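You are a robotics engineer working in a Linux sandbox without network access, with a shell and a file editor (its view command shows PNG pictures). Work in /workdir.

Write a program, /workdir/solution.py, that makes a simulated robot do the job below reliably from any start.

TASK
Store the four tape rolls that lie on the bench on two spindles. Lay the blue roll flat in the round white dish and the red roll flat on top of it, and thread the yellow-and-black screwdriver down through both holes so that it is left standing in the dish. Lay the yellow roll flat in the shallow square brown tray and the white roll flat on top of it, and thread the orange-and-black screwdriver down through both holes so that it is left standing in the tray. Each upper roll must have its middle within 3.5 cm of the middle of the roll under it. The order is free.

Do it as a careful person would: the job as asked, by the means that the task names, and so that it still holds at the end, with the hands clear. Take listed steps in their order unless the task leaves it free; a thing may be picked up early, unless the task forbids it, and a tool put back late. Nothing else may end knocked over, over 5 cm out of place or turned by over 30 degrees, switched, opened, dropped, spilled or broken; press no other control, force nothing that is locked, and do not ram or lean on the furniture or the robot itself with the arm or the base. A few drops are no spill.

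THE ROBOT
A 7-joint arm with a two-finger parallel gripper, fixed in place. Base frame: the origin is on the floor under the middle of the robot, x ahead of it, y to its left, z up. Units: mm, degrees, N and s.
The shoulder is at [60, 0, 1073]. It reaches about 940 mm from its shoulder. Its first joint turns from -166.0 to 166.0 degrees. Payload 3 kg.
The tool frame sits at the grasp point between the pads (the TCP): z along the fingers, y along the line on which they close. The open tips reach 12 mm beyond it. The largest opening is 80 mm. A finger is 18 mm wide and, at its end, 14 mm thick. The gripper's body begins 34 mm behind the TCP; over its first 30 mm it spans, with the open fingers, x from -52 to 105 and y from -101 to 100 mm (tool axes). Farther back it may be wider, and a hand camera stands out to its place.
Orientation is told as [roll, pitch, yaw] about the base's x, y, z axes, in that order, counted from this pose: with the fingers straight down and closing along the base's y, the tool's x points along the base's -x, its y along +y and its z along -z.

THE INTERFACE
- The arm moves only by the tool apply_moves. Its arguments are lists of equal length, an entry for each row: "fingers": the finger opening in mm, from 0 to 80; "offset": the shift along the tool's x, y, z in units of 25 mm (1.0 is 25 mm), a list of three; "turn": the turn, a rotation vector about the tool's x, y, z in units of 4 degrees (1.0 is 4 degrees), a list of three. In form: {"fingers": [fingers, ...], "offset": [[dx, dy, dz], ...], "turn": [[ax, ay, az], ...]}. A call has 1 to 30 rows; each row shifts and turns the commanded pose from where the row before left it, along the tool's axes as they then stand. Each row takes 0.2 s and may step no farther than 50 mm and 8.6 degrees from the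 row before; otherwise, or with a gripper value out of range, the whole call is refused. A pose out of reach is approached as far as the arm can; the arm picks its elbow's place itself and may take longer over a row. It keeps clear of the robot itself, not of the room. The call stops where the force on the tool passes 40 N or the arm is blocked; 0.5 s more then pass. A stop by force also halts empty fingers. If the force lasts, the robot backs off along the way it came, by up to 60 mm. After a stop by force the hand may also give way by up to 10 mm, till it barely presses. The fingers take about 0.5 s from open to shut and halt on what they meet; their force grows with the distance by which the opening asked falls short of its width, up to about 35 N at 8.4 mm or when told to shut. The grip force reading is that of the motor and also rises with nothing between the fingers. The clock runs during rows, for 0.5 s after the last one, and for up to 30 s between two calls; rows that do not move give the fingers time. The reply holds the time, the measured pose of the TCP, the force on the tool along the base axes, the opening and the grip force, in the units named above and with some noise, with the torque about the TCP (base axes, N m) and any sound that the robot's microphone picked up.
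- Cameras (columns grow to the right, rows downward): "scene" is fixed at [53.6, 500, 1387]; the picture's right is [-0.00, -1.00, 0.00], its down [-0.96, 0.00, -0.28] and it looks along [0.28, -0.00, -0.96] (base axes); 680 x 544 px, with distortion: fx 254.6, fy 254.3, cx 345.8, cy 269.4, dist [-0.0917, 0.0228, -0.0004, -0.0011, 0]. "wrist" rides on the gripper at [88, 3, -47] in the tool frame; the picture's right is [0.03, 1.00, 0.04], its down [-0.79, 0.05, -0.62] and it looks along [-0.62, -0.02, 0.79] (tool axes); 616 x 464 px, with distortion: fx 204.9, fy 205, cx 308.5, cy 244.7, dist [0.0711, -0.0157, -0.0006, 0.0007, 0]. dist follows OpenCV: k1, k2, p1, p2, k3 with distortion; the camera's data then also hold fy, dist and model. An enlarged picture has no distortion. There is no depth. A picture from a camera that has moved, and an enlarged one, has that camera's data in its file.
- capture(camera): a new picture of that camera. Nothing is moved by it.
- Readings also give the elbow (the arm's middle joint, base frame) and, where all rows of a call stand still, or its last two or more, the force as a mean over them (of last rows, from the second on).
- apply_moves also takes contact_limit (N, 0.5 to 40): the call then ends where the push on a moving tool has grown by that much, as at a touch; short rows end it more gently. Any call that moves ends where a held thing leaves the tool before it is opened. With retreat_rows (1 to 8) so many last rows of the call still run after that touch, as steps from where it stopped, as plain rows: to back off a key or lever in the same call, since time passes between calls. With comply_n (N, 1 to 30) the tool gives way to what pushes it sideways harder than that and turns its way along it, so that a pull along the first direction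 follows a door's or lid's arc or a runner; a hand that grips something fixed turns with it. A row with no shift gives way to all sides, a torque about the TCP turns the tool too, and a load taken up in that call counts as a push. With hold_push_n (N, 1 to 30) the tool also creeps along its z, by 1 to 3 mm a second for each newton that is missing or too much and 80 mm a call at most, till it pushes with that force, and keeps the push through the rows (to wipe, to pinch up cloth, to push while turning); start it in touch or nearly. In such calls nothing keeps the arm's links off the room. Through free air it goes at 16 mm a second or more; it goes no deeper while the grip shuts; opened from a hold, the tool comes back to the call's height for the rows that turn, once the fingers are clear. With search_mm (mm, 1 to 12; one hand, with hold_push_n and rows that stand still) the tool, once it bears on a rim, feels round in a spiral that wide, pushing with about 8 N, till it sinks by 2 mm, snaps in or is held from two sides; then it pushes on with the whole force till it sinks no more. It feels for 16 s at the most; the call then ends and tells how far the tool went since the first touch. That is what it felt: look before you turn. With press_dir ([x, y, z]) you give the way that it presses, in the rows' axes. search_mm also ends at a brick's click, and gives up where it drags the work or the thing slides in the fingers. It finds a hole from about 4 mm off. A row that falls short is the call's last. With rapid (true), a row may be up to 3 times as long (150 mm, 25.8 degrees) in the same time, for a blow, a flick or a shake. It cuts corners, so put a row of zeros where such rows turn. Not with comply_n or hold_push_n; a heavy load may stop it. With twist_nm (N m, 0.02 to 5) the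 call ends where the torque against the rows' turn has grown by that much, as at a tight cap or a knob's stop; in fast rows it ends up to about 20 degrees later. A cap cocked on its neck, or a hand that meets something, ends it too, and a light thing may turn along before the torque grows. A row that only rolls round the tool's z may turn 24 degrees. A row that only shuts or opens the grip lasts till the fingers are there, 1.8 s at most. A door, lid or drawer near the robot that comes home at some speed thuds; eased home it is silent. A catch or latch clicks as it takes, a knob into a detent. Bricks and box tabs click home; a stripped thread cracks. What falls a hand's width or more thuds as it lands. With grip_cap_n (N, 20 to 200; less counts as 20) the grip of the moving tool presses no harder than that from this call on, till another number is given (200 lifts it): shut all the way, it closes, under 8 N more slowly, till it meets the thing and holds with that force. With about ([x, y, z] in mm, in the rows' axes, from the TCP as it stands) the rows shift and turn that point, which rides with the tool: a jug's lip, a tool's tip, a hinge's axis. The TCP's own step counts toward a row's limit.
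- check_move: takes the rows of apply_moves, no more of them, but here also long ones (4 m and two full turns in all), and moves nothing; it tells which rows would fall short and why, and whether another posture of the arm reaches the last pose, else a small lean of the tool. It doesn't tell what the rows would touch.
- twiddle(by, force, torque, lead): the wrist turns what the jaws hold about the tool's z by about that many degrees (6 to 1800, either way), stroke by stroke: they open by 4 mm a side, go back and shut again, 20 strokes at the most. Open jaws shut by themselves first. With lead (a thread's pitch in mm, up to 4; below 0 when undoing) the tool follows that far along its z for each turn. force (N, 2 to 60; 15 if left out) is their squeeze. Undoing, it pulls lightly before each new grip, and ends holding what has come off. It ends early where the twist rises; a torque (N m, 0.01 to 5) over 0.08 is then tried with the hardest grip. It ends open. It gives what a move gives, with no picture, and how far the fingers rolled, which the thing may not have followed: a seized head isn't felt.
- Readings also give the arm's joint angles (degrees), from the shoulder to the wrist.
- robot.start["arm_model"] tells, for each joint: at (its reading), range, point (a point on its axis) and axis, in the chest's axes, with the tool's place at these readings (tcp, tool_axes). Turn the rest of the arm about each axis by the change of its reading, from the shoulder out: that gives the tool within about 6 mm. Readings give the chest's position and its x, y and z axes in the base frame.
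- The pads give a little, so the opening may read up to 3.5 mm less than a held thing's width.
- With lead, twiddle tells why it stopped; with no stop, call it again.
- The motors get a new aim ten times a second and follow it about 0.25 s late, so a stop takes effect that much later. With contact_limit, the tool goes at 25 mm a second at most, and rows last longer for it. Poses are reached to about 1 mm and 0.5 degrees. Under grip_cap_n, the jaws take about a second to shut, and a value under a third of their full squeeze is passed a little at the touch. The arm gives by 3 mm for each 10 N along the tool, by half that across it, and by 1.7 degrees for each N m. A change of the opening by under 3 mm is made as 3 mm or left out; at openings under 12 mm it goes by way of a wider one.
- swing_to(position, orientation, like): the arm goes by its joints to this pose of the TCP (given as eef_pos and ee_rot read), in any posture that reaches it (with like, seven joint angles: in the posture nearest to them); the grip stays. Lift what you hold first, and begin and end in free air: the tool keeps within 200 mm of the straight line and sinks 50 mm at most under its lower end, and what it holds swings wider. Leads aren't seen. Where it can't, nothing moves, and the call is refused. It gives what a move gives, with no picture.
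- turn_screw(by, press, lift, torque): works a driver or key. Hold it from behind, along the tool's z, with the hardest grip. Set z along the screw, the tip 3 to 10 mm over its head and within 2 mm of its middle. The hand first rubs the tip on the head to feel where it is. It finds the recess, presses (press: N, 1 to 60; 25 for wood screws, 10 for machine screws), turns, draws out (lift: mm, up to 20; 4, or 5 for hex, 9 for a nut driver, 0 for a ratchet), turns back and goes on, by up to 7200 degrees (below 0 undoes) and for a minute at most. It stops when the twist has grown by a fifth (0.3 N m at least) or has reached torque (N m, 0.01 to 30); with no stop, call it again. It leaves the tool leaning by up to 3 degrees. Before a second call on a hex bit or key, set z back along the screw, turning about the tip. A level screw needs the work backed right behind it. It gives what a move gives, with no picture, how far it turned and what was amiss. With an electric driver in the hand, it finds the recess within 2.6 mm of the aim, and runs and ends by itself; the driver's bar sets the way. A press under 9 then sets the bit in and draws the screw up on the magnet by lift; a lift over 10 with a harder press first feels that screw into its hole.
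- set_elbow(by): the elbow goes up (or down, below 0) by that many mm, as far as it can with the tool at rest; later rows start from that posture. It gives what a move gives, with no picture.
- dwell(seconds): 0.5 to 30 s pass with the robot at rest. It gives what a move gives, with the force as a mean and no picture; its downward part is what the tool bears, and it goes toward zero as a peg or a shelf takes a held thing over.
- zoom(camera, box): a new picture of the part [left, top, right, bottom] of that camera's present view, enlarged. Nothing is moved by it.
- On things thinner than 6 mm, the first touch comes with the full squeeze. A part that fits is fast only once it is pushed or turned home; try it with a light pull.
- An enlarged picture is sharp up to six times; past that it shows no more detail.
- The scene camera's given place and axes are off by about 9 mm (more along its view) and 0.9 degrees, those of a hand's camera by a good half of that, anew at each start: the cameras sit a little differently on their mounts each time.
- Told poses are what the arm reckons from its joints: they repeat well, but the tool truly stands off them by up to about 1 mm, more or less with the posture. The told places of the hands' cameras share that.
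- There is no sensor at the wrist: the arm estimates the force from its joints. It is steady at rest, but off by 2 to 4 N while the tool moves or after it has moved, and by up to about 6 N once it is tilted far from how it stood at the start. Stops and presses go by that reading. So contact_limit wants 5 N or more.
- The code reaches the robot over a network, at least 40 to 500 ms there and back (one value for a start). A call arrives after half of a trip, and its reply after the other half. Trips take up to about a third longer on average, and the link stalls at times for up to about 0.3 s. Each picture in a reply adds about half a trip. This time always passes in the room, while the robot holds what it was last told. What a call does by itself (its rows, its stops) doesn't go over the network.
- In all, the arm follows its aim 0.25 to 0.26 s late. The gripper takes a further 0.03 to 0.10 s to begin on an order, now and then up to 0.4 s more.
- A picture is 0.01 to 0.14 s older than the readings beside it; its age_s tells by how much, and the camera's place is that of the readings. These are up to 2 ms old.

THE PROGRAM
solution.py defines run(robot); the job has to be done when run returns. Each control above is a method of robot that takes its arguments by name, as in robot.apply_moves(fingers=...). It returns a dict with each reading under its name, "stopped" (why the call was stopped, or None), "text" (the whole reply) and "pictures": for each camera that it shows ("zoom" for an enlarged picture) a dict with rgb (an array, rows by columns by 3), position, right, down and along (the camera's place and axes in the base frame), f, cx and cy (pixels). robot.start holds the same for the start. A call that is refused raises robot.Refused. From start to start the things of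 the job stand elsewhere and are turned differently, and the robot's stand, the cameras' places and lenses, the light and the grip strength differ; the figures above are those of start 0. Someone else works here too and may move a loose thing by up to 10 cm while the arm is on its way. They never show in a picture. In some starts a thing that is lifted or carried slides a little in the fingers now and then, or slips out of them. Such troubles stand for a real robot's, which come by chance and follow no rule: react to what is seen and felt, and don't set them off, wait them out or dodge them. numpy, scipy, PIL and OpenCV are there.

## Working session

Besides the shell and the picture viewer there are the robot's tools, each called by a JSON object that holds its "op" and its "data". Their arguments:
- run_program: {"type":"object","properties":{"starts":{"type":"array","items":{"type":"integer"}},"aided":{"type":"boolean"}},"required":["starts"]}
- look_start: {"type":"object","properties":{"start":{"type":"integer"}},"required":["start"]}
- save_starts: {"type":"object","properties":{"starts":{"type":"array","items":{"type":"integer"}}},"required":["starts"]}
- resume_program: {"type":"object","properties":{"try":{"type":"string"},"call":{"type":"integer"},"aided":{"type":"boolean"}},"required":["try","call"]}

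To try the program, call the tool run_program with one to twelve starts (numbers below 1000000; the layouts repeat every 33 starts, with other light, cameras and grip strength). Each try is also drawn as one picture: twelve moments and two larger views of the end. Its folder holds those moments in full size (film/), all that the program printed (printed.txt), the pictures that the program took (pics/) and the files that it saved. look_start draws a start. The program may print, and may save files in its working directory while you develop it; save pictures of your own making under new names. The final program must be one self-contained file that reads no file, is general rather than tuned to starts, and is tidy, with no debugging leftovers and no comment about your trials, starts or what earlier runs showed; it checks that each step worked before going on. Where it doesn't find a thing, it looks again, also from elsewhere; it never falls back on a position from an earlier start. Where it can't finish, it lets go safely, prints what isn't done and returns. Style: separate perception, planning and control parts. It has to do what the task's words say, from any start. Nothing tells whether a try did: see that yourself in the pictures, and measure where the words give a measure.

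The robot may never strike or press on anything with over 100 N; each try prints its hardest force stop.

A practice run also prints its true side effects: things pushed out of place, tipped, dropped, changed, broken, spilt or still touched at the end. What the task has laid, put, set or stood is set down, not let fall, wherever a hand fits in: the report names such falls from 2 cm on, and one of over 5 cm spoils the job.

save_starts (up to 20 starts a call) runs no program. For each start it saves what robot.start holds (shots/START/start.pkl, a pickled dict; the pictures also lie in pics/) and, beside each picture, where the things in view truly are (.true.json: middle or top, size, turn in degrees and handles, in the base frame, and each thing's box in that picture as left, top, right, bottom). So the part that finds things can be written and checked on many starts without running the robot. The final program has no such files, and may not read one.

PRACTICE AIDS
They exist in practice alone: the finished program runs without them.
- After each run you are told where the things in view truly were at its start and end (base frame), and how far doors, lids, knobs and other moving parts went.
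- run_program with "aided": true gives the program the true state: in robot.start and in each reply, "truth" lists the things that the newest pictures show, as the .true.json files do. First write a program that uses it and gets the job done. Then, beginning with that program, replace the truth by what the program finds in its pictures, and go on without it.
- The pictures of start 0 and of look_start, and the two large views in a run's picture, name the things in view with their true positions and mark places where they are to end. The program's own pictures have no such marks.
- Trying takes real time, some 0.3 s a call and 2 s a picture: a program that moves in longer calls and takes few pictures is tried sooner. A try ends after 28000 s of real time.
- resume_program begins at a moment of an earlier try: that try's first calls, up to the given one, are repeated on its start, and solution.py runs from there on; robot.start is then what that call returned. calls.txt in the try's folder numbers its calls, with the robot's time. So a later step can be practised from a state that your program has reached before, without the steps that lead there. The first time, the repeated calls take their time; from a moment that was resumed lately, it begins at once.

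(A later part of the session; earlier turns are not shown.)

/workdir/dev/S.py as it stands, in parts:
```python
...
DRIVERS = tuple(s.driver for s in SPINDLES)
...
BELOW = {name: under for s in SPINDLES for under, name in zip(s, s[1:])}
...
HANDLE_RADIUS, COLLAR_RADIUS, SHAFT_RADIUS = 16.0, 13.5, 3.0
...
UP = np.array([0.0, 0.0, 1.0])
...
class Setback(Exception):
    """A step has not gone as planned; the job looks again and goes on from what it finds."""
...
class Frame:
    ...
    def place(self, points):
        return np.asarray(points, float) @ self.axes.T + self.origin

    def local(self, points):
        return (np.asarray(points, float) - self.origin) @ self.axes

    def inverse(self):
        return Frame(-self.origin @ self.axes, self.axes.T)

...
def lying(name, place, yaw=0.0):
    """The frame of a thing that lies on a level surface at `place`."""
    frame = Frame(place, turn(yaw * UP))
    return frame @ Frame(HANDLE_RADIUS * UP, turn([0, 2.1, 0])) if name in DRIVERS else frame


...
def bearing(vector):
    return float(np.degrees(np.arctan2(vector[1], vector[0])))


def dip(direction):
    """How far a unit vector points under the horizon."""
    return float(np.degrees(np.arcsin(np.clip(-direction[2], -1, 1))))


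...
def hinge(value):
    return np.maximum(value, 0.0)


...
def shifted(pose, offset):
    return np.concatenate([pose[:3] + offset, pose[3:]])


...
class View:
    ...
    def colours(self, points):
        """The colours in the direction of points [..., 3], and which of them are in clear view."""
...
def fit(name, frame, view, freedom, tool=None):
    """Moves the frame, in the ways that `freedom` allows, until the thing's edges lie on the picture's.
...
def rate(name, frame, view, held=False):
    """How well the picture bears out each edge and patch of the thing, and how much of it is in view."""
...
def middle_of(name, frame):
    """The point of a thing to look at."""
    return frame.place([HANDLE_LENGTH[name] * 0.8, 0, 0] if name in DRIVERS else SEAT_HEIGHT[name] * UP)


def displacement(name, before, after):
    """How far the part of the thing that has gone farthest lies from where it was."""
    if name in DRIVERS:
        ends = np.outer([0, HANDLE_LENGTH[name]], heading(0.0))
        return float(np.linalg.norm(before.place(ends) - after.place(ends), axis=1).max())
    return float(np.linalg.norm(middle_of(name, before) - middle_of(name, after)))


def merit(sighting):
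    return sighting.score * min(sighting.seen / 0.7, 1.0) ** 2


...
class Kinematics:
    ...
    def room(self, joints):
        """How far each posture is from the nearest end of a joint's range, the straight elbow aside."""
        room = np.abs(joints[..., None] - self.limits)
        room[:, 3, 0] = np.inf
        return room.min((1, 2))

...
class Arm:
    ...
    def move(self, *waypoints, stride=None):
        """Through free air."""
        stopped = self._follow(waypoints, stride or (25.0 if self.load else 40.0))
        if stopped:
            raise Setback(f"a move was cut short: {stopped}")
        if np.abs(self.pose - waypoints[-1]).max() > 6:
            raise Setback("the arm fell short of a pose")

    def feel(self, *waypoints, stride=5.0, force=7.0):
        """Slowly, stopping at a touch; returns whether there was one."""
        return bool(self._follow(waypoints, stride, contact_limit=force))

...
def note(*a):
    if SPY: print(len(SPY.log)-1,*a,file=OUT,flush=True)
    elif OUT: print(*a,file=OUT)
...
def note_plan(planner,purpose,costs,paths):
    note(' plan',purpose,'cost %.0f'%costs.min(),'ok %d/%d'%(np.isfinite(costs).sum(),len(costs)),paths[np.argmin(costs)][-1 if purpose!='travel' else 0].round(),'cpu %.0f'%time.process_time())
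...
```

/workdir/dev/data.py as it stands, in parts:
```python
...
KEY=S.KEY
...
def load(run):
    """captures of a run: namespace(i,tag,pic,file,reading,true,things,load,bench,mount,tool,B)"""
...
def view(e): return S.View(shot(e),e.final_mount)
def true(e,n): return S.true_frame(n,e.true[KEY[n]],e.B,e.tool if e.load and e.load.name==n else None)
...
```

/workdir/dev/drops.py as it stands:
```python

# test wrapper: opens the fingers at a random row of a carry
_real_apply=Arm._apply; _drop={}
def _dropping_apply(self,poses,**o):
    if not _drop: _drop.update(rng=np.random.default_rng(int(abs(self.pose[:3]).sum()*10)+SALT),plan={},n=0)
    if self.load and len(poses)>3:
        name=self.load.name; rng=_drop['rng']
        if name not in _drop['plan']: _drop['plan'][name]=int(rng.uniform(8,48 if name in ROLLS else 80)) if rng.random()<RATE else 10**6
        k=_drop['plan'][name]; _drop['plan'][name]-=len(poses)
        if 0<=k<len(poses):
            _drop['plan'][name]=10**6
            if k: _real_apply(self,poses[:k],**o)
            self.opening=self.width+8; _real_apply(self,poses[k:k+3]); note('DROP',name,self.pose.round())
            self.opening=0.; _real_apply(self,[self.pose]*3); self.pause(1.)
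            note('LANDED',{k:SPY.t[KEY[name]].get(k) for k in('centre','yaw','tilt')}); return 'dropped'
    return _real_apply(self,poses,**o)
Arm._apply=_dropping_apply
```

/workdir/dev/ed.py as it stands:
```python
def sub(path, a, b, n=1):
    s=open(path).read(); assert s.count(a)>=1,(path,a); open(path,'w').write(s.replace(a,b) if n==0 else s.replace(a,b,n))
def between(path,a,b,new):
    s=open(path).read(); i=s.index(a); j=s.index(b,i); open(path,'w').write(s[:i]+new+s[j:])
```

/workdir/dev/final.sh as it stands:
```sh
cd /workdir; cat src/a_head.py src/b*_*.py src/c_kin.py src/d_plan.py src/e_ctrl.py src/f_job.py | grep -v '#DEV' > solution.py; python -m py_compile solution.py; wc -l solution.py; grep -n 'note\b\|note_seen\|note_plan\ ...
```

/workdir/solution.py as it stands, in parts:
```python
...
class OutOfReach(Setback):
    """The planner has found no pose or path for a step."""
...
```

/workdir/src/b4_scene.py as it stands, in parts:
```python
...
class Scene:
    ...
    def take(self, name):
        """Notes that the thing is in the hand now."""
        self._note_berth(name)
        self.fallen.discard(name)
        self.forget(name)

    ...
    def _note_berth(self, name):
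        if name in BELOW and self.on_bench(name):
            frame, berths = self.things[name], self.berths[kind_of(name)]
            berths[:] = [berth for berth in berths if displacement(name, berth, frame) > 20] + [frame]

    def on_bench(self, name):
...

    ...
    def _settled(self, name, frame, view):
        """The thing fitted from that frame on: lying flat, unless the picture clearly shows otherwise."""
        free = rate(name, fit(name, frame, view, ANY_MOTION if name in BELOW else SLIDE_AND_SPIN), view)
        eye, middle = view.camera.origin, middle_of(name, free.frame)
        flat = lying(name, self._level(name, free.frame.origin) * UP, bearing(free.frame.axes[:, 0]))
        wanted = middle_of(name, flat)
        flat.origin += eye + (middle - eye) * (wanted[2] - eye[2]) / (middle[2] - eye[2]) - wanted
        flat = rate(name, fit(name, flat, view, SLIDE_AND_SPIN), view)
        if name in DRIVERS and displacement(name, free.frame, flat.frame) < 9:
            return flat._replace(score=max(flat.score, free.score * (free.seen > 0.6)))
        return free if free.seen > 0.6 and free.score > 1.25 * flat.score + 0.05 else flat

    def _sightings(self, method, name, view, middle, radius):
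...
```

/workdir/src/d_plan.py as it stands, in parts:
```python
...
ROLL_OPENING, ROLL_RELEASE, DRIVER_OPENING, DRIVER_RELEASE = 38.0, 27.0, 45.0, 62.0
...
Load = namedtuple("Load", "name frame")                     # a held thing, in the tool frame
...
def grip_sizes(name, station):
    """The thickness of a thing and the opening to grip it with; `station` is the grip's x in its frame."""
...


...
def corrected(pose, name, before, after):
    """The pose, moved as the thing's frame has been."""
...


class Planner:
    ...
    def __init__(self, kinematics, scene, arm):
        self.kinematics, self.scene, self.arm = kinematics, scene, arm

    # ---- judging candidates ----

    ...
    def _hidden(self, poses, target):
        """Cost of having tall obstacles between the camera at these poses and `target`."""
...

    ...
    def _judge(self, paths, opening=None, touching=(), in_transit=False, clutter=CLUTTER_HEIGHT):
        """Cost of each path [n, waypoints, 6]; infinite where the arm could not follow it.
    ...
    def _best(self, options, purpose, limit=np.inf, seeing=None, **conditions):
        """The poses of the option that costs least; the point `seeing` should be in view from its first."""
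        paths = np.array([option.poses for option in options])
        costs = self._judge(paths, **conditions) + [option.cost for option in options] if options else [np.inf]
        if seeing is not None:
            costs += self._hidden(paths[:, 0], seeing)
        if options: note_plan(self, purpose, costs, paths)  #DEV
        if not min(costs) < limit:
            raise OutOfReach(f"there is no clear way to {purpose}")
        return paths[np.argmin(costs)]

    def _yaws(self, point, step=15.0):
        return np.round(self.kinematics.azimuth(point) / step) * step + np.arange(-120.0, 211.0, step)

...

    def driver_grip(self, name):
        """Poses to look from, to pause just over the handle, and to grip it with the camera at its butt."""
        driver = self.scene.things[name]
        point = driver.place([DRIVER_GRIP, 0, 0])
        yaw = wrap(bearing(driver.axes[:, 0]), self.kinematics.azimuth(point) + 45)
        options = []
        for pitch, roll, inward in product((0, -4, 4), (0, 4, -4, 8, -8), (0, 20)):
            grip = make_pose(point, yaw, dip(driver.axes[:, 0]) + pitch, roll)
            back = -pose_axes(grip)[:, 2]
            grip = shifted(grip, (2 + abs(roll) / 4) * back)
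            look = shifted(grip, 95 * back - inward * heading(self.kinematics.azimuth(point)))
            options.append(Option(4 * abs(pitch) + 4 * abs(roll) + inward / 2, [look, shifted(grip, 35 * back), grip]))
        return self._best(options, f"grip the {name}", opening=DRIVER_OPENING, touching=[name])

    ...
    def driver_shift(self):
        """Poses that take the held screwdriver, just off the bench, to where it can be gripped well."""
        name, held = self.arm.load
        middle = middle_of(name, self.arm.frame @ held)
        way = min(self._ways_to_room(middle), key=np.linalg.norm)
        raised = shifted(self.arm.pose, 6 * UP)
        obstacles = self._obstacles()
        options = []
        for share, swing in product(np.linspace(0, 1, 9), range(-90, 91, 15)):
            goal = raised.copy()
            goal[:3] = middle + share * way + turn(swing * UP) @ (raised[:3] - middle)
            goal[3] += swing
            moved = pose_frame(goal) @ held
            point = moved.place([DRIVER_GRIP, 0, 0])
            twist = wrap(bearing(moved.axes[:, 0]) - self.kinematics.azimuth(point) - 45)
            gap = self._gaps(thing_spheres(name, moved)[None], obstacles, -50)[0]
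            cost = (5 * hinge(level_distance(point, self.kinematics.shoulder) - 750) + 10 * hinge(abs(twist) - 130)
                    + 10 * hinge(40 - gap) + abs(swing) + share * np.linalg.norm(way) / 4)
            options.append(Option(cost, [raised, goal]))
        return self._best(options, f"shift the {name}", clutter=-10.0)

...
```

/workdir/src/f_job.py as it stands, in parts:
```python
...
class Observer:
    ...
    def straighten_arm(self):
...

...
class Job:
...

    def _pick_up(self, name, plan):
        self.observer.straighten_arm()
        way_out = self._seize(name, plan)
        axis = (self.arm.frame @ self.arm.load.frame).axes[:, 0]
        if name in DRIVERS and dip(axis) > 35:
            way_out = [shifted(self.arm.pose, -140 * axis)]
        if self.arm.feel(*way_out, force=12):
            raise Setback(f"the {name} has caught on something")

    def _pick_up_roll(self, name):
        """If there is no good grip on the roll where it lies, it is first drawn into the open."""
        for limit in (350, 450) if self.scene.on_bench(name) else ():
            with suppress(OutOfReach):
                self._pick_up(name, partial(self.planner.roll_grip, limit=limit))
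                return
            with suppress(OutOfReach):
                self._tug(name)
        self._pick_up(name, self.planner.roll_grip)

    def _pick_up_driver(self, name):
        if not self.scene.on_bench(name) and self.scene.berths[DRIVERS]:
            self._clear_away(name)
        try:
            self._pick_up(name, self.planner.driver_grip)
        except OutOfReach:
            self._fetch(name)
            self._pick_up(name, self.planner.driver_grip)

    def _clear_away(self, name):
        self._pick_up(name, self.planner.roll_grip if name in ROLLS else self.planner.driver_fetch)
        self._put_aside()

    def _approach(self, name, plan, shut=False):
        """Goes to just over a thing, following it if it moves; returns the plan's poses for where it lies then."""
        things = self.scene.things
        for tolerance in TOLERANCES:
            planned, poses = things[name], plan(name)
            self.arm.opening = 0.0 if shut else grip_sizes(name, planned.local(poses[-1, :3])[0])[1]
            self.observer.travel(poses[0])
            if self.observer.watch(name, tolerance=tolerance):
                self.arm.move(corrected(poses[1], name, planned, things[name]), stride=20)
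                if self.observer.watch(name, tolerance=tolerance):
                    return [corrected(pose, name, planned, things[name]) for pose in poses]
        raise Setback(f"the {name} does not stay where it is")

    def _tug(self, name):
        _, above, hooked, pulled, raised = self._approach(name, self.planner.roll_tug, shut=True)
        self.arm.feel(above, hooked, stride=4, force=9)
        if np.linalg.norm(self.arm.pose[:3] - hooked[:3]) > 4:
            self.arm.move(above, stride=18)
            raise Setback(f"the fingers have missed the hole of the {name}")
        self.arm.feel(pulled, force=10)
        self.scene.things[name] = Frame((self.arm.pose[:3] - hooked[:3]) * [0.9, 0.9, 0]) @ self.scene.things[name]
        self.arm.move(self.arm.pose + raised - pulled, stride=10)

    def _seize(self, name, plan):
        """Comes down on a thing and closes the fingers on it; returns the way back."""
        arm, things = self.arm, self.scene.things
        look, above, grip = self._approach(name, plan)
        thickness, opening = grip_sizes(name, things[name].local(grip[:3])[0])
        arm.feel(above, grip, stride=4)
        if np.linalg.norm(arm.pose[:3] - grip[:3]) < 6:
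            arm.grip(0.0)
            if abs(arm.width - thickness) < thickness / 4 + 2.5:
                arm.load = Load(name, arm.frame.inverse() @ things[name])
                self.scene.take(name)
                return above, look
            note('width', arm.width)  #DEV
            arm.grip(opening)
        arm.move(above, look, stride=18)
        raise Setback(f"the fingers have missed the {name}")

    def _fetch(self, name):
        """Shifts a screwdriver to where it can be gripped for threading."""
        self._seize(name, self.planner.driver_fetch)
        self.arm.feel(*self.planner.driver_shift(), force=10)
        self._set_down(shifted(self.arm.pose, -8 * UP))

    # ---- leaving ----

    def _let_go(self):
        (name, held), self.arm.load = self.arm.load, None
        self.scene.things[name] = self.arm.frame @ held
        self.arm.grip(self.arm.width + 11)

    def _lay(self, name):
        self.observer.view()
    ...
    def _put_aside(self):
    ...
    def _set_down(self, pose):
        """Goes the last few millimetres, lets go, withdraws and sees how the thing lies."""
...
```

```bash
cd /workdir; awk '/SLIP the yellow screw/{f=1} f' runs/055_start102/dev.txt | grep -v again | head -22 | cut -c1-160; echo; awk '/SLIP the yellow screw/{f=1} f' runs/055_start108/dev.txt | grep 'yellow screw\|SETB\|stopped\|width' | grep -v again | head -60 | cut -c1-160
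```

```text
170 SLIP the yellow screwdriver has slipped out of the fingers
170 STEP yellow screwdriver 2
170  plan get a view cost 27 ok 35/36 [ 545.  396. 1089.   12.    0.  -15.] cpu 46
173  seen yellow screwdriver 0.30 1.00 [762. 589. 843.] err [-2.  -0.7  1.1] tip [-2.4  0.2  1.1]
173  plan grip the yellow screwdriver cost inf ok 0/30 [729. 573. 844. 206.   0.   2.] cpu 47
173  plan reach the yellow screwdriver cost 417 ok 47/960 [648. 537. 846. 206.  21.  17.] cpu 48
173  plan travel cost 88 ok 58/81 [ 546.  396. 1089.  109.   11.    1.] cpu 48
176  seen yellow screwdriver 0.47 0.87 [763. 590. 843.] err [-0.9  0.7  1.1] tip [-1.8  2.5  1.1]
177 SETBACK the arm fell short of a pose [636. 547. 882. 205.  20.  17.]
178 STEP yellow screwdriver 3
178  plan get a view cost 127 ok 14/36 [ 644.  457. 1075.   66.    0.  -15.] cpu 48
178  plan travel cost 227 ok 46/81 [ 455.  373. 1075.  206.   21.   17.] cpu 49
181  seen yellow screwdriver NONE
181  plan get a view cost inf ok 0/36 [ 737.  537. 1089.  161.    0.  -15.] cpu 50
181  plan get a view cost 11 ok 15/36 [ 580.  551. 1075.    1.    0.  -15.] cpu 50
181  plan travel cost 19 ok 77/81 [ 644.  457. 1075.   67.   -0.  -15.] cpu 50
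183  seen yellow screwdriver 0.54 1.00 [766. 592. 843.] err [1.5 2.3 1.1] tip [0.9 3.6 1.1]
183  plan grip the yellow screwdriver cost inf ok 0/30 [732. 576. 844. 206.   0.   2.] cpu 52
183  plan reach the yellow screwdriver cost 414 ok 37/960 [652. 540. 846. 206.  21.  17.] cpu 52
183  plan travel cost 100 ok 43/81 [ 538.  507. 1076.  103.   11.    1.] cpu 53
186  seen yellow screwdriver 0.64 0.91 [764. 591. 843.] err [0.  1.4 1.1] tip [-0.9  3.2  1.1]
187 SETBACK the arm fell short of a pose [637. 546. 882. 205.  21.  17.]

171 SLIP the yellow screwdriver has slipped out of the fingers
171 STEP yellow screwdriver 2
173  seen yellow screwdriver NONE
175  seen yellow screwdriver NONE
177  seen yellow screwdriver 0.57 1.00 [593. 444. 832.] err [ 2.3 -1.8 -0.8] tip [ 11.6  13.6 -41.6]
177  plan grip the yellow screwdriver cost inf ok 0/30 [567. 470. 832. 135.   0.   2.] cpu 49
177  plan reach the yellow screwdriver cost 1459 ok 6/960 [576. 463. 837. 135.  12.  32.] cpu 50
179  seen yellow screwdriver 0.48 0.98 [591. 451. 832.] err [-3.   1.6 -0.8] tip [ -8.9  -0.6 -41.6]
180  seen yellow screwdriver 0.51 0.98 [591. 451. 832.] err [-3.1  1.5 -0.8] tip [ -8.9  -0.5 -41.6]
180  plan reach the yellow screwdriver cost 1231 ok 22/960 [573. 464. 831. 143.  -0.  17.] cpu 52
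182  seen yellow screwdriver 0.67 0.98 [592. 449. 822.] err [-0.8 -0.3 -1.6] tip [-1.4 -1.1 -1.7]
183  seen yellow screwdriver 0.68 0.98 [592. 449. 822.] err [-0.6 -0.4 -1.5] tip [-1.4 -1.2 -1.8]
183  plan reach the yellow screwdriver cost 835 ok 18/960 [498. 524. 847. 142.  24.   4.] cpu 54
185  seen yellow screwdriver 0.69 0.87 [594. 448. 827.] err [ 0.7 -0.9  1.7] tip [-0.8 -0.1 -7.6]
187  seen yellow screwdriver NONE
189  seen yellow screwdriver 0.52 1.00 [593. 449. 832.] err [-1.1 -0.1 -0.8] tip [ -6.2  -1.2 -41.6]
189  plan reach the yellow screwdriver cost 1334 ok 21/960 [545. 486. 831. 143.   3.   2.] cpu 58
191  seen yellow screwdriver 0.68 1.00 [591. 450. 820.] err [-1.4  0.  -2.7] tip [-1.5 -1.2  0.7]
192  seen yellow screwdriver 0.69 1.00 [591. 449. 821.] err [-1.3 -0.  -2.5] tip [-1.4 -1.2  0.5]
194  seen yellow screwdriver 0.71 0.95 [592. 448. 823.] err [-0.6 -1.  -1.5] tip [-1.  -0.8 -3.9]
195 stopped _pick_up_driver/_fetch/_seize/feel/_dropping_apply/_call stopped in row 4: the force on the tool changed by as much as was asked; the commanded pos
196 SETBACK the fingers have missed the yellow screwdriver [551. 467. 924. 141.   3.   2.]
197 STEP yellow screwdriver 3
199  seen yellow screwdriver 0.56 1.00 [594. 444. 832.] err [ 3.3 -2.4 -0.8] tip [ 10.6  11.  -41.6]
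199  plan grip the yellow screwdriver cost inf ok 0/30 [568. 470. 832. 136.   0.   2.] cpu 61
199  plan reach the yellow screwdriver cost 1472 ok 7/960 [577. 463. 837. 136.  12.  32.] cpu 62
202  seen yellow screwdriver 0.49 0.98 [592. 451. 832.] err [-2.1  0.8 -0.8] tip [ -7.8  -1.1 -41.6]
203  seen yellow screwdriver 0.50 0.98 [592. 451. 832.] err [-2.4  1.3 -0.8] tip [ -8.6  -1.2 -41.6]
203  plan reach the yellow screwdriver cost 1294 ok 21/960 [574. 465. 833. 143.  -3.  17.] cpu 64
205  seen yellow screwdriver 0.39 1.00 [590. 451. 832.] err [-3.1  2.3 -0.8] tip [ -4.7   5.7 -41.6]
207  seen yellow screwdriver 0.74 0.78 [591. 449. 821.] err [-1.5  0.1 -2.2] tip [-1.6 -0.3 -1.4]
208  seen yellow screwdriver 0.73 0.78 [591. 449. 821.] err [-1.5  0.1 -2.2] tip [-1.7 -0.4 -1.4]
208  plan reach the yellow screwdriver cost 857 ok 15/960 [497. 525. 846. 141.  24.   3.] cpu 66
210  seen yellow screwdriver 0.37 0.92 [587. 444. 832.] err [-7.1 -5.3 -0.8] tip [-11.8  -5.9 -41.6]
211  seen yellow screwdriver 0.36 0.92 [587. 444. 832.] err [-7.1 -5.2 -0.8] tip [-11.7  -5.6 -41.6]
211  plan reach the yellow screwdriver cost 1251 ok 18/960 [569. 458. 833. 142.   3.  17.] cpu 68
213  seen yellow screwdriver 0.57 0.93 [592. 449. 821.] err [-0.9 -0.  -2.7] tip [-2.  -1.2 -3.2]
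214  seen yellow screwdriver 0.59 0.93 [592. 449. 821.] err [-0.9 -0.1 -2.3] tip [-1.7 -1.4 -1.6]
216  seen yellow screwdriver 0.80 0.62 [592. 448. 823.] err [-1.  -0.7 -1.3] tip [-1.   0.  -3.8]
217 stopped _pick_up_driver/_fetch/_seize/feel/_dropping_apply/_call stopped in row 15: the force on the tool changed by as much as was asked; the commanded po
218  plan shift the yellow screwdriver cost 1456 ok 1/117 [574. 461. 837. 140.   3.  17.] cpu 70
220 stopped _pick_up_driver/_fetch/_set_down/feel/_dropping_apply/_call stopped in row 6: the force on the tool changed by as much as was asked; the commanded p
224  seen yellow screwdriver 0.73 0.79 [589. 447. 823.] err [-0.9 -0.5 -1.5] tip [-0.5  0.6 -3.5]
224  plan grip the yellow screwdriver cost inf ok 0/30 [562. 470. 831. 139.   0. -11.] cpu 71
224 SETBACK there is no clear way to grip the yellow screwdriver [567. 469. 865. 140.   3.  17.]
225 STEP yellow screwdriver 4
227  seen yellow screwdriver NONE
229  seen yellow screwdriver 0.56 1.00 [590. 447. 832.] err [-1.2 -0.1 -0.8] tip [ -5.9  -0.6 -41.6]
268  plan grip the yellow screwdriver cost 1281 ok 4/30 [561. 470. 833. 141.  -4.  -2.] cpu 88
270  seen yellow screwdriver 0.67 1.00 [589. 449. 819.] err [-1.2  1.3 -3.4] tip [-1.7 -0.6  0.6]
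271  seen yellow screwdriver 0.66 1.00 [589. 449. 819.] err [-1.2  1.2 -3.4] tip [-1.6 -0.6  0.3]
271  plan grip the yellow screwdriver cost inf ok 0/30 [562. 472. 830. 140.   0. -13.] cpu 89
271  plan reach the yellow screwdriver cost 360 ok 144/960 [519. 507. 840. 140.  12.  17.] cpu 90
273  seen yellow screwdriver 0.61 1.00 [590. 447. 832.] err [-0.9 -0.6 -0.8] tip [ -5.8  -1.3 -41.6]
274  seen yellow screwdriver 0.59 1.00 [590. 447. 832.] err [-0.9 -0.6 -0.8] tip [ -5.7  -1.1 -41.6]
274  plan reach the yellow screwdriver cost 520 ok 174/960 [517. 509. 837. 141.  15.  17.] cpu 92
276  seen yellow screwdriver 0.68 1.00 [590. 447. 832.] err [-1.1 -0.7 -0.8] tip [ -6.9  -2.5 -41.6]
278  seen yellow screwdriver 0.72 0.95 [590. 447. 829.] err [-0.3 -0.3  2.4] tip [ -3.1   0.2 -13. ]
279  seen yellow screwdriver 0.74 0.95 [590. 447. 829.] err [-0.3 -0.3  2.5] tip [ -3.    0.2 -12.6]
279  plan reach the yellow screwdriver cost 329 ok 153/960 [519. 506. 840. 140.  12.  24.] cpu 95
```

```bash
cd /workdir && grep -h 'plan shift' runs/0[2-5]*/dev.txt | awk '{print $8}' | sort -n | tr '\n' ' '; echo; grep -h 'plan grip the .* screwdriver' runs/02[3-7]*/dev.txt runs/05*/dev.txt | awk '{print $8}' | grep -v inf | sort -n | awk '{a[NR]=$1} END{for(i=1;i<=20;i++) printf "%s ", a[int(NR*i/20)]; print NR}'; cat > /tmp/a.py <<'E'
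import pickle
L=pickle.load(open('runs/055_start102/log.pkl','rb'))
for i in (174,175,177): print(L[i][2].get('text'))
print(L[0][2]['arm_model']['range'])
E
python /tmp/a.py; cat > dev/t_slope.py <<'E'
import data,S,cv2,numpy as np,glob,os,pickle
from multiprocessing import Pool
def one(run):
    out=[]
    try: E=[e for e in data.load(run) if e.B and not e.load and ('driver' in e.tag or 'find' in e.tag or 'clear' in e.tag)]
    except Exception as x: return out
    for e in E:
        v=data.view(e)
        for n in S.DRIVERS:
            if data.KEY[n] not in e.true: continue
            t=data.true(e,n); m=S.middle_of(n,t)
            if abs(S.dip(t.axes[:,0]))>30 or np.linalg.norm(m-v.camera.origin)>420 or not v.colours(m[None,None])[1].all(): continue
            f=S.lying(n,[*t.origin[:2],e.final_bench],S.bearing(t.axes[:,0]))
            flat=S.rate(n,S.fit(n,f,v,S.SLIDE_AND_SPIN),v); free=S.rate(n,S.fit(n,flat.frame,v,S.ANY_MOTION),v)
            if max(S.merit(flat),S.merit(free))<.3: continue
            out.append((run,e.i,S.dip(t.axes[:,0])-2.1,S.dip(free.frame.axes[:,0])-2.1,S.displacement(n,free.frame,flat.frame),flat.score,free.score,free.seen,S.displacement(n,t,flat.frame),S.displacement(n,t,free.frame),np.linalg.norm(m-v.camera.origin)))
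    return out
if __name__=='__main__':
    R=sum(Pool(2).map(one,[os.path.dirname(p) for p in sorted(glob.glob('runs/0[1-5]*/tall.npy')) if int(p[5:8]) in (23,24,25,26,27,49,50,52,55)]),[])
    pickle.dump(R,open('/tmp/slope.pkl','wb')); A=np.array([r[2:] for r in R]); q=[0,5,25,50,75,95,99,100]
    for nm,B in (('flat',A[abs(A[:,0])<2]),('tilted',A[abs(A[:,0])>6])):
        print(nm,len(B))
        for l,x in (('|slope|',abs(B[:,1])),('disp',B[:,2]),('ratio',B[:,4]/B[:,3]),('err flat',B[:,6]),('err free',B[:,7])): print('  ',l,np.percentile(x,q).round(2))
E
dev/py dev/t_slope.py
```

```text
29 31 34 35 35 39 45 46 46 46 47 53 54 75 80 88 104 120 134 134 195 491 720 1202 1456 
97 97 97 97 97 97 97 97 97 97 97 97 98 111 130 137 163 193 342 1600 138
time: 337.5
eef_pos: [593.0, 525.1, 1089.3]
ee_rot: [20.7, 14.0, -161.0]
wrist_force: [-0.1, 0.0, -1.1]
wrist_torque: [-0.1, 0.03, -0.19]
width: 17.0
grasp_force: 0.0
joint angles: [43.5, 39.4, 12.0, 61.1, -32.7, 82.2, -138.4]
elbow: [238.9, 193.1, 1265.9]
joints allow a turn about the tool's z of: [270.0, -70.0]
chest position: [-0.2, 0.1, 1073.1]
chest axes: [[1.0, 0.0, -0.0001], [0.0, 1.0, 0.0], [0.0001, 0.0, 1.0]]
time: 339.6
eef_pos: [600.0, 543.3, 926.0]
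ee_rot: [21.9, 16.3, -148.2]
wrist_force: [0.5, 2.1, 0.2]
wrist_torque: [-0.23, 0.01, -0.22]
width: 17.0
grasp_force: 0.1
joint angles: [42.0, 45.5, 11.4, 75.7, -41.0, 57.9, -137.3]
elbow: [259.0, 201.0, 1237.1]
joints allow a turn about the tool's z of: [290.0, -70.0]
chest position: [-0.2, 0.1, 1073.1]
chest axes: [[1.0, 0.0, 0.0], [0.0, 1.0, 0.0], [0.0, 0.0, 1.0]]
time: 341.9
eef_pos: [635.9, 546.7, 881.9]
ee_rot: [21.3, 16.3, -148.4]
wrist_force: [-1.4, 2.9, 12.1]
wrist_torque: [-0.27, 0.09, -0.36]
width: 16.5
grasp_force: 0.1
joint angles: [41.4, 55.1, 10.5, 65.4, -40.9, 57.1, -139.8]
elbow: [278.9, 212.9, 1187.1]
joints allow a turn about the tool's z of: [280.0, -70.0]
chest position: [-0.5, -0.1, 1073.1]
chest axes: [[1.0, 0.0, 0.0003], [0.0, 1.0, 0.0002], [-0.0003, -0.0002, 1.0]]
[[-164.0, 164.0], [-99.0, 99.0], [-164.0, 164.0], [6.0, 174.0], [-164.0, 164.0], [-33.0, 179.0], [-209.0, 119.0]]
flat 436
   |slope| [ 0.    0.06  0.37  1.21  2.41  7.62 13.57 15.12]
   disp [ 0.24  0.42  1.64  3.56  5.7  25.02 67.6  74.72]
   ratio [0.11 0.89 0.98 1.   1.03 1.19 2.03 5.24]
   err flat [ 0.19  0.83  1.44  2.06  2.73  5.3  10.79 12.01]
   err free [ 0.5   1.18  1.99  3.3   6.57 27.99 70.87 77.2 ]
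tilted 113
   |slope| [ 0.11  4.34  7.78  9.95 13.95 15.1  16.55 17.1 ]
   disp [ 6.13 10.11 13.03 15.47 17.02 34.64 38.63 59.34]
   ratio [0.2  0.74 1.13 1.2  1.49 2.07 3.02 5.  ]
   err flat [17.38 17.45 17.71 18.01 18.38 20.03 38.97 39.11]
   err free [ 0.82  1.97  3.26  5.28  7.66 19.2  39.67 46.89]
```

```bash
cd /workdir && sed -i 's/np.linalg.norm(m-v.camera.origin)))$/np.linalg.norm(m-v.camera.origin),free.frame.place([30,0,0])[2]-e.final_bench-16))/' dev/t_slope.py && dev/py dev/t_slope.py >/dev/null; cat > /tmp/a.py <<'E'
import pickle,numpy as np
R=pickle.load(open('/tmp/slope.pkl','rb')); A=np.array([r[2:] for r in R])
old=(A[:,2]>=9)&(A[:,5]>.6)&(A[:,4]>1.25*A[:,3]+.05)
fl,ti=abs(A[:,0])<2,abs(A[:,0])>6
print('old',old[fl].sum(),old[ti].sum(),fl.sum(),ti.sum())
for sl in (4,5,6):
  for r in (1.0,1.05,1.1):
    for z in (5,8):
      new=old|((A[:,2]>=9)&(A[:,5]>.6)&(A[:,1]<-sl)&(abs(A[:,-1])<z)&(A[:,4]>r*A[:,3])); print(sl,r,z,new[fl].sum(),new[ti].sum(),end=' | ')
  print()
for r,o,f in zip(R,old,fl):
    if o and f: print(r[0],r[1],np.round(r[2:],2))
E
python /tmp/a.py
```

```text
old 2 37 436 113
4 1.0 5 3 91 | 4 1.0 8 4 92 | 4 1.05 5 2 86 | 4 1.05 8 3 87 | 4 1.1 5 2 85 | 4 1.1 8 2 86 | 
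5 1.0 5 2 91 | 5 1.0 8 3 91 | 5 1.05 5 2 86 | 5 1.05 8 3 86 | 5 1.1 5 2 85 | 5 1.1 8 2 85 | 
6 1.0 5 2 90 | 6 1.0 8 3 90 | 6 1.05 5 2 85 | 6 1.05 8 3 85 | 6 1.1 5 2 84 | 6 1.1 8 2 84 | 
runs/052_start109 130 [  0.     8.79  39.41   0.3    0.43   0.81   9.63  46.11 234.03  22.65]
runs/052_start109 143 [  0.     4.95  27.62   0.3    0.47   0.96   7.86  32.24 223.1   18.47]
```

```bash
cd /workdir && cat > /tmp/e.py <<'E'
from ed import *
f='src/b4_scene.py'
sub(f,'''        return free if free.seen > 0.6 and free.score > 1.25 * flat.score + 0.05 else flat
''','''        propped = (name in DRIVERS and dip(free.frame.axes[:, 0]) < -3       # butt on the bench, shaft on a rim
                   and abs(free.frame.place([30, 0, 0])[2] - HANDLE_RADIUS - self.bench) < 5)
        needed = 1.05 * flat.score if propped else 1.25 * flat.score + 0.05
        return free if free.seen > 0.6 and free.score > needed else flat
''')
sub(f,'''        if name in BELOW and self.on_bench(name):''','''        if name in BELOW and name not in self.fallen and self.on_bench(name):''')
f='src/d_plan.py'
sub(f,'''        self.kinematics, self.scene, self.arm = kinematics, scene, arm
''','''        self.kinematics, self.scene, self.arm = kinematics, scene, arm
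        self.failed_grips = []      # since the last one that held; others are preferred to them
''')
sub(f,'''        if options: note_plan(''','''        for grip in self.failed_grips if options else ():
            costs += 500 * hinge(1 - np.abs(paths[:, -1] - grip).max(1) / 25)
        if options: note_plan(''')
sub(f,'''    def driver_grip(self, name):''','''    def driver_grip(self, name, limit=np.inf):''')
sub(f,'''f"grip the {name}", opening=DRIVER_OPENING''','''f"grip the {name}", limit, opening=DRIVER_OPENING''')
sub(f,'''f"shift the {name}", clutter''','''f"shift the {name}", 400, clutter''')
f='src/f_job.py'
between(f,'''    def _pick_up(self, name, plan):''','''    def _pick_up_roll''','''    def _pick_up(self, name, plan):
        self._lift(self._seize(name, plan))

    def _lift(self, way_out):
        name, held = self.arm.load
        axis = (self.arm.frame @ held).axes[:, 0]
        if name in DRIVERS and dip(axis) > 35:
            way_out = [shifted(self.arm.pose, -140 * axis)]
        if self.arm.feel(*way_out, force=12):
            raise Setback(f"the {name} has caught on something")

''')
between(f,'''    def _pick_up_driver(self, name):''','''    def _clear_away''','''    def _pick_up_driver(self, name):
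        """If there is no good grip on the screwdriver where it lies, it is first taken to a better place."""
        if not self.scene.on_bench(name) and self.scene.berths[DRIVERS]:
            self._clear_away(name)
        with suppress(OutOfReach):
            self._pick_up(name, partial(self.planner.driver_grip, limit=700))
            return
        self._fetch(name)
        self._pick_up(name, self.planner.driver_grip)

''')
sub(f,'''                self.arm.move(corrected(poses[1], name, planned, things[name]), stride=20)
''','''                if self.arm.feel(corrected(poses[1], name, planned, things[name]), force=9):
                    self._give_up_grip(poses[-1], [poses[0]], f"something bars the way to the {name}")
''')
sub(f,'''    def _tug(self, name):''','''    def _give_up_grip(self, grip, way_back, reason):
        self.planner.failed_grips.append(grip)
        self.arm.move(*way_back, stride=18)
        raise Setback(reason)

    def _tug(self, name):''')
sub(f,'''            self.arm.move(above, stride=18)
            raise Setback(f"the fingers have missed the hole of the {name}")
''','''            self._give_up_grip(raised, [above], f"the fingers have missed the hole of the {name}")
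''')
between(f,'''        look, above, grip = self._approach(name, plan)''','''    # ---- leaving''','''        self.observer.straighten_arm()
        look, above, grip = self._approach(name, plan)
        thickness, opening = grip_sizes(name, things[name].local(grip[:3])[0])
        arm.feel(above, grip, stride=4)
        if np.linalg.norm(arm.pose[:3] - grip[:3]) < 6:
            arm.grip(0.0)
        if abs(arm.width - thickness) > thickness / 4 + 2.5:
            note('width', arm.width)  #DEV
            arm.grip(opening)
            self._give_up_grip(grip, [above, look], f"the fingers have missed the {name}")
        arm.load = Load(name, arm.frame.inverse() @ things[name])
        self.scene.take(name)
        self.planner.failed_grips.clear()
        return above, look

    def _fetch(self, name):
        """Takes a screwdriver to where it can be gripped for threading: just over the bench, if there is room."""
        way_out = self._seize(name, self.planner.driver_fetch)
        try:
            shift = self.planner.driver_shift()
        except OutOfReach:
            self._lift(way_out)
            self._put_aside()
        else:
            self.arm.feel(*shift, force=10)
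            self._set_down(shifted(self.arm.pose, -8 * UP))

''')
E
dev/py /tmp/e.py; grep -H 'plan shift' runs/0[2-5]*/dev.txt | awk '$8>300 || $8=="inf"' | cut -c1-110;  grep -H 'plan grip the .* screwdriver' runs/02[3-7]*/dev.txt runs/05*/dev.txt | awk '$8>400 && $8!="inf"' | cut -c1-110; grep -n -A12 'def _best' src/d_plan.py
```

```text
runs/037_start70/dev.txt:133  plan shift the orange screwdriver cost 720 ok 9/117 [255. 845. 859. -22.  24.  -
runs/037_start70/dev.txt:148  plan shift the orange screwdriver cost 491 ok 14/117 [230. 773. 856.  81. -21.  
runs/055_start108/dev.txt:218  plan shift the yellow screwdriver cost 1456 ok 1/117 [574. 461. 837. 140.   3. 
runs/055_start108/dev.txt:381  plan shift the yellow screwdriver cost 1202 ok 1/117 [571. 461. 835. 139.   0. 
runs/055_start108/dev.txt:268  plan grip the yellow screwdriver cost 1281 ok 4/30 [561. 470. 833. 141.  -4.  -
runs/055_start108/dev.txt:362  plan grip the yellow screwdriver cost 1435 ok 2/30 [560. 470. 833. 141.  -4.   
runs/055_start108/dev.txt:392  plan grip the yellow screwdriver cost 1600 ok 1/30 [563. 469. 833. 136.  -4.   
runs/055_start108/dev.txt:425  plan grip the yellow screwdriver cost 1449 ok 2/30 [561. 470. 833. 141.  -4.   
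165:    def _best(self, options, purpose, limit=np.inf, seeing=None, **conditions):
166-        """The poses of the option that costs least; the point `seeing` should be in view from its first."""
167-        paths = np.array([option.poses for option in options])
168-        costs = self._judge(paths, **conditions) + [option.cost for option in options] if options else [np.inf]
169-        if seeing is not None:
170-            costs += self._hidden(paths[:, 0], seeing)
171-        for grip in self.failed_grips if options else ():
172-            costs += 500 * hinge(1 - np.abs(paths[:, -1] - grip).max(1) / 25)
173-        if options: note_plan(self, purpose, costs, paths)  #DEV
174-        if not min(costs) < limit:
175-            raise OutOfReach(f"there is no clear way to {purpose}")
176-        return paths[np.argmin(costs)]
177-
```

```bash
cd /workdir && cat > /tmp/e.py <<'E'
from ed import *
f='src/d_plan.py'
sub(f,'f"shift the {name}", 400,','f"shift the {name}", 900,')
between(f,'''        paths = np.array([option.poses for option in options])
        costs = self._judge''','''    def _yaws(''','''        if options:
            paths = np.array([option.poses for option in options])
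            costs = self._judge(paths, **conditions) + [option.cost for option in options]
            if seeing is not None:
                costs += self._hidden(paths[:, 0], seeing)
            for grip in self.failed_grips:
                costs += 500 * hinge(1 - np.abs(paths[:, -1] - grip).max(1) / 25)
            note_plan(self, purpose, costs, paths)  #DEV
            if costs.min() < limit:
                return paths[costs.argmin()]
        raise OutOfReach(f"there is no clear way to {purpose}")

''')
E
dev/py /tmp/e.py; sh dev/build.sh; sed 's/if rng.random()<RATE else/if rng.random()<(RATE if name in ROLLS else DRATE) else/' -i dev/drops.py; cat dev/drops.py >> solution.py; echo 'SALT=2; RATE=0.1; DRATE=1.0' >> solution.py; python -m py_compile solution.py
```

```text
(no output)
```

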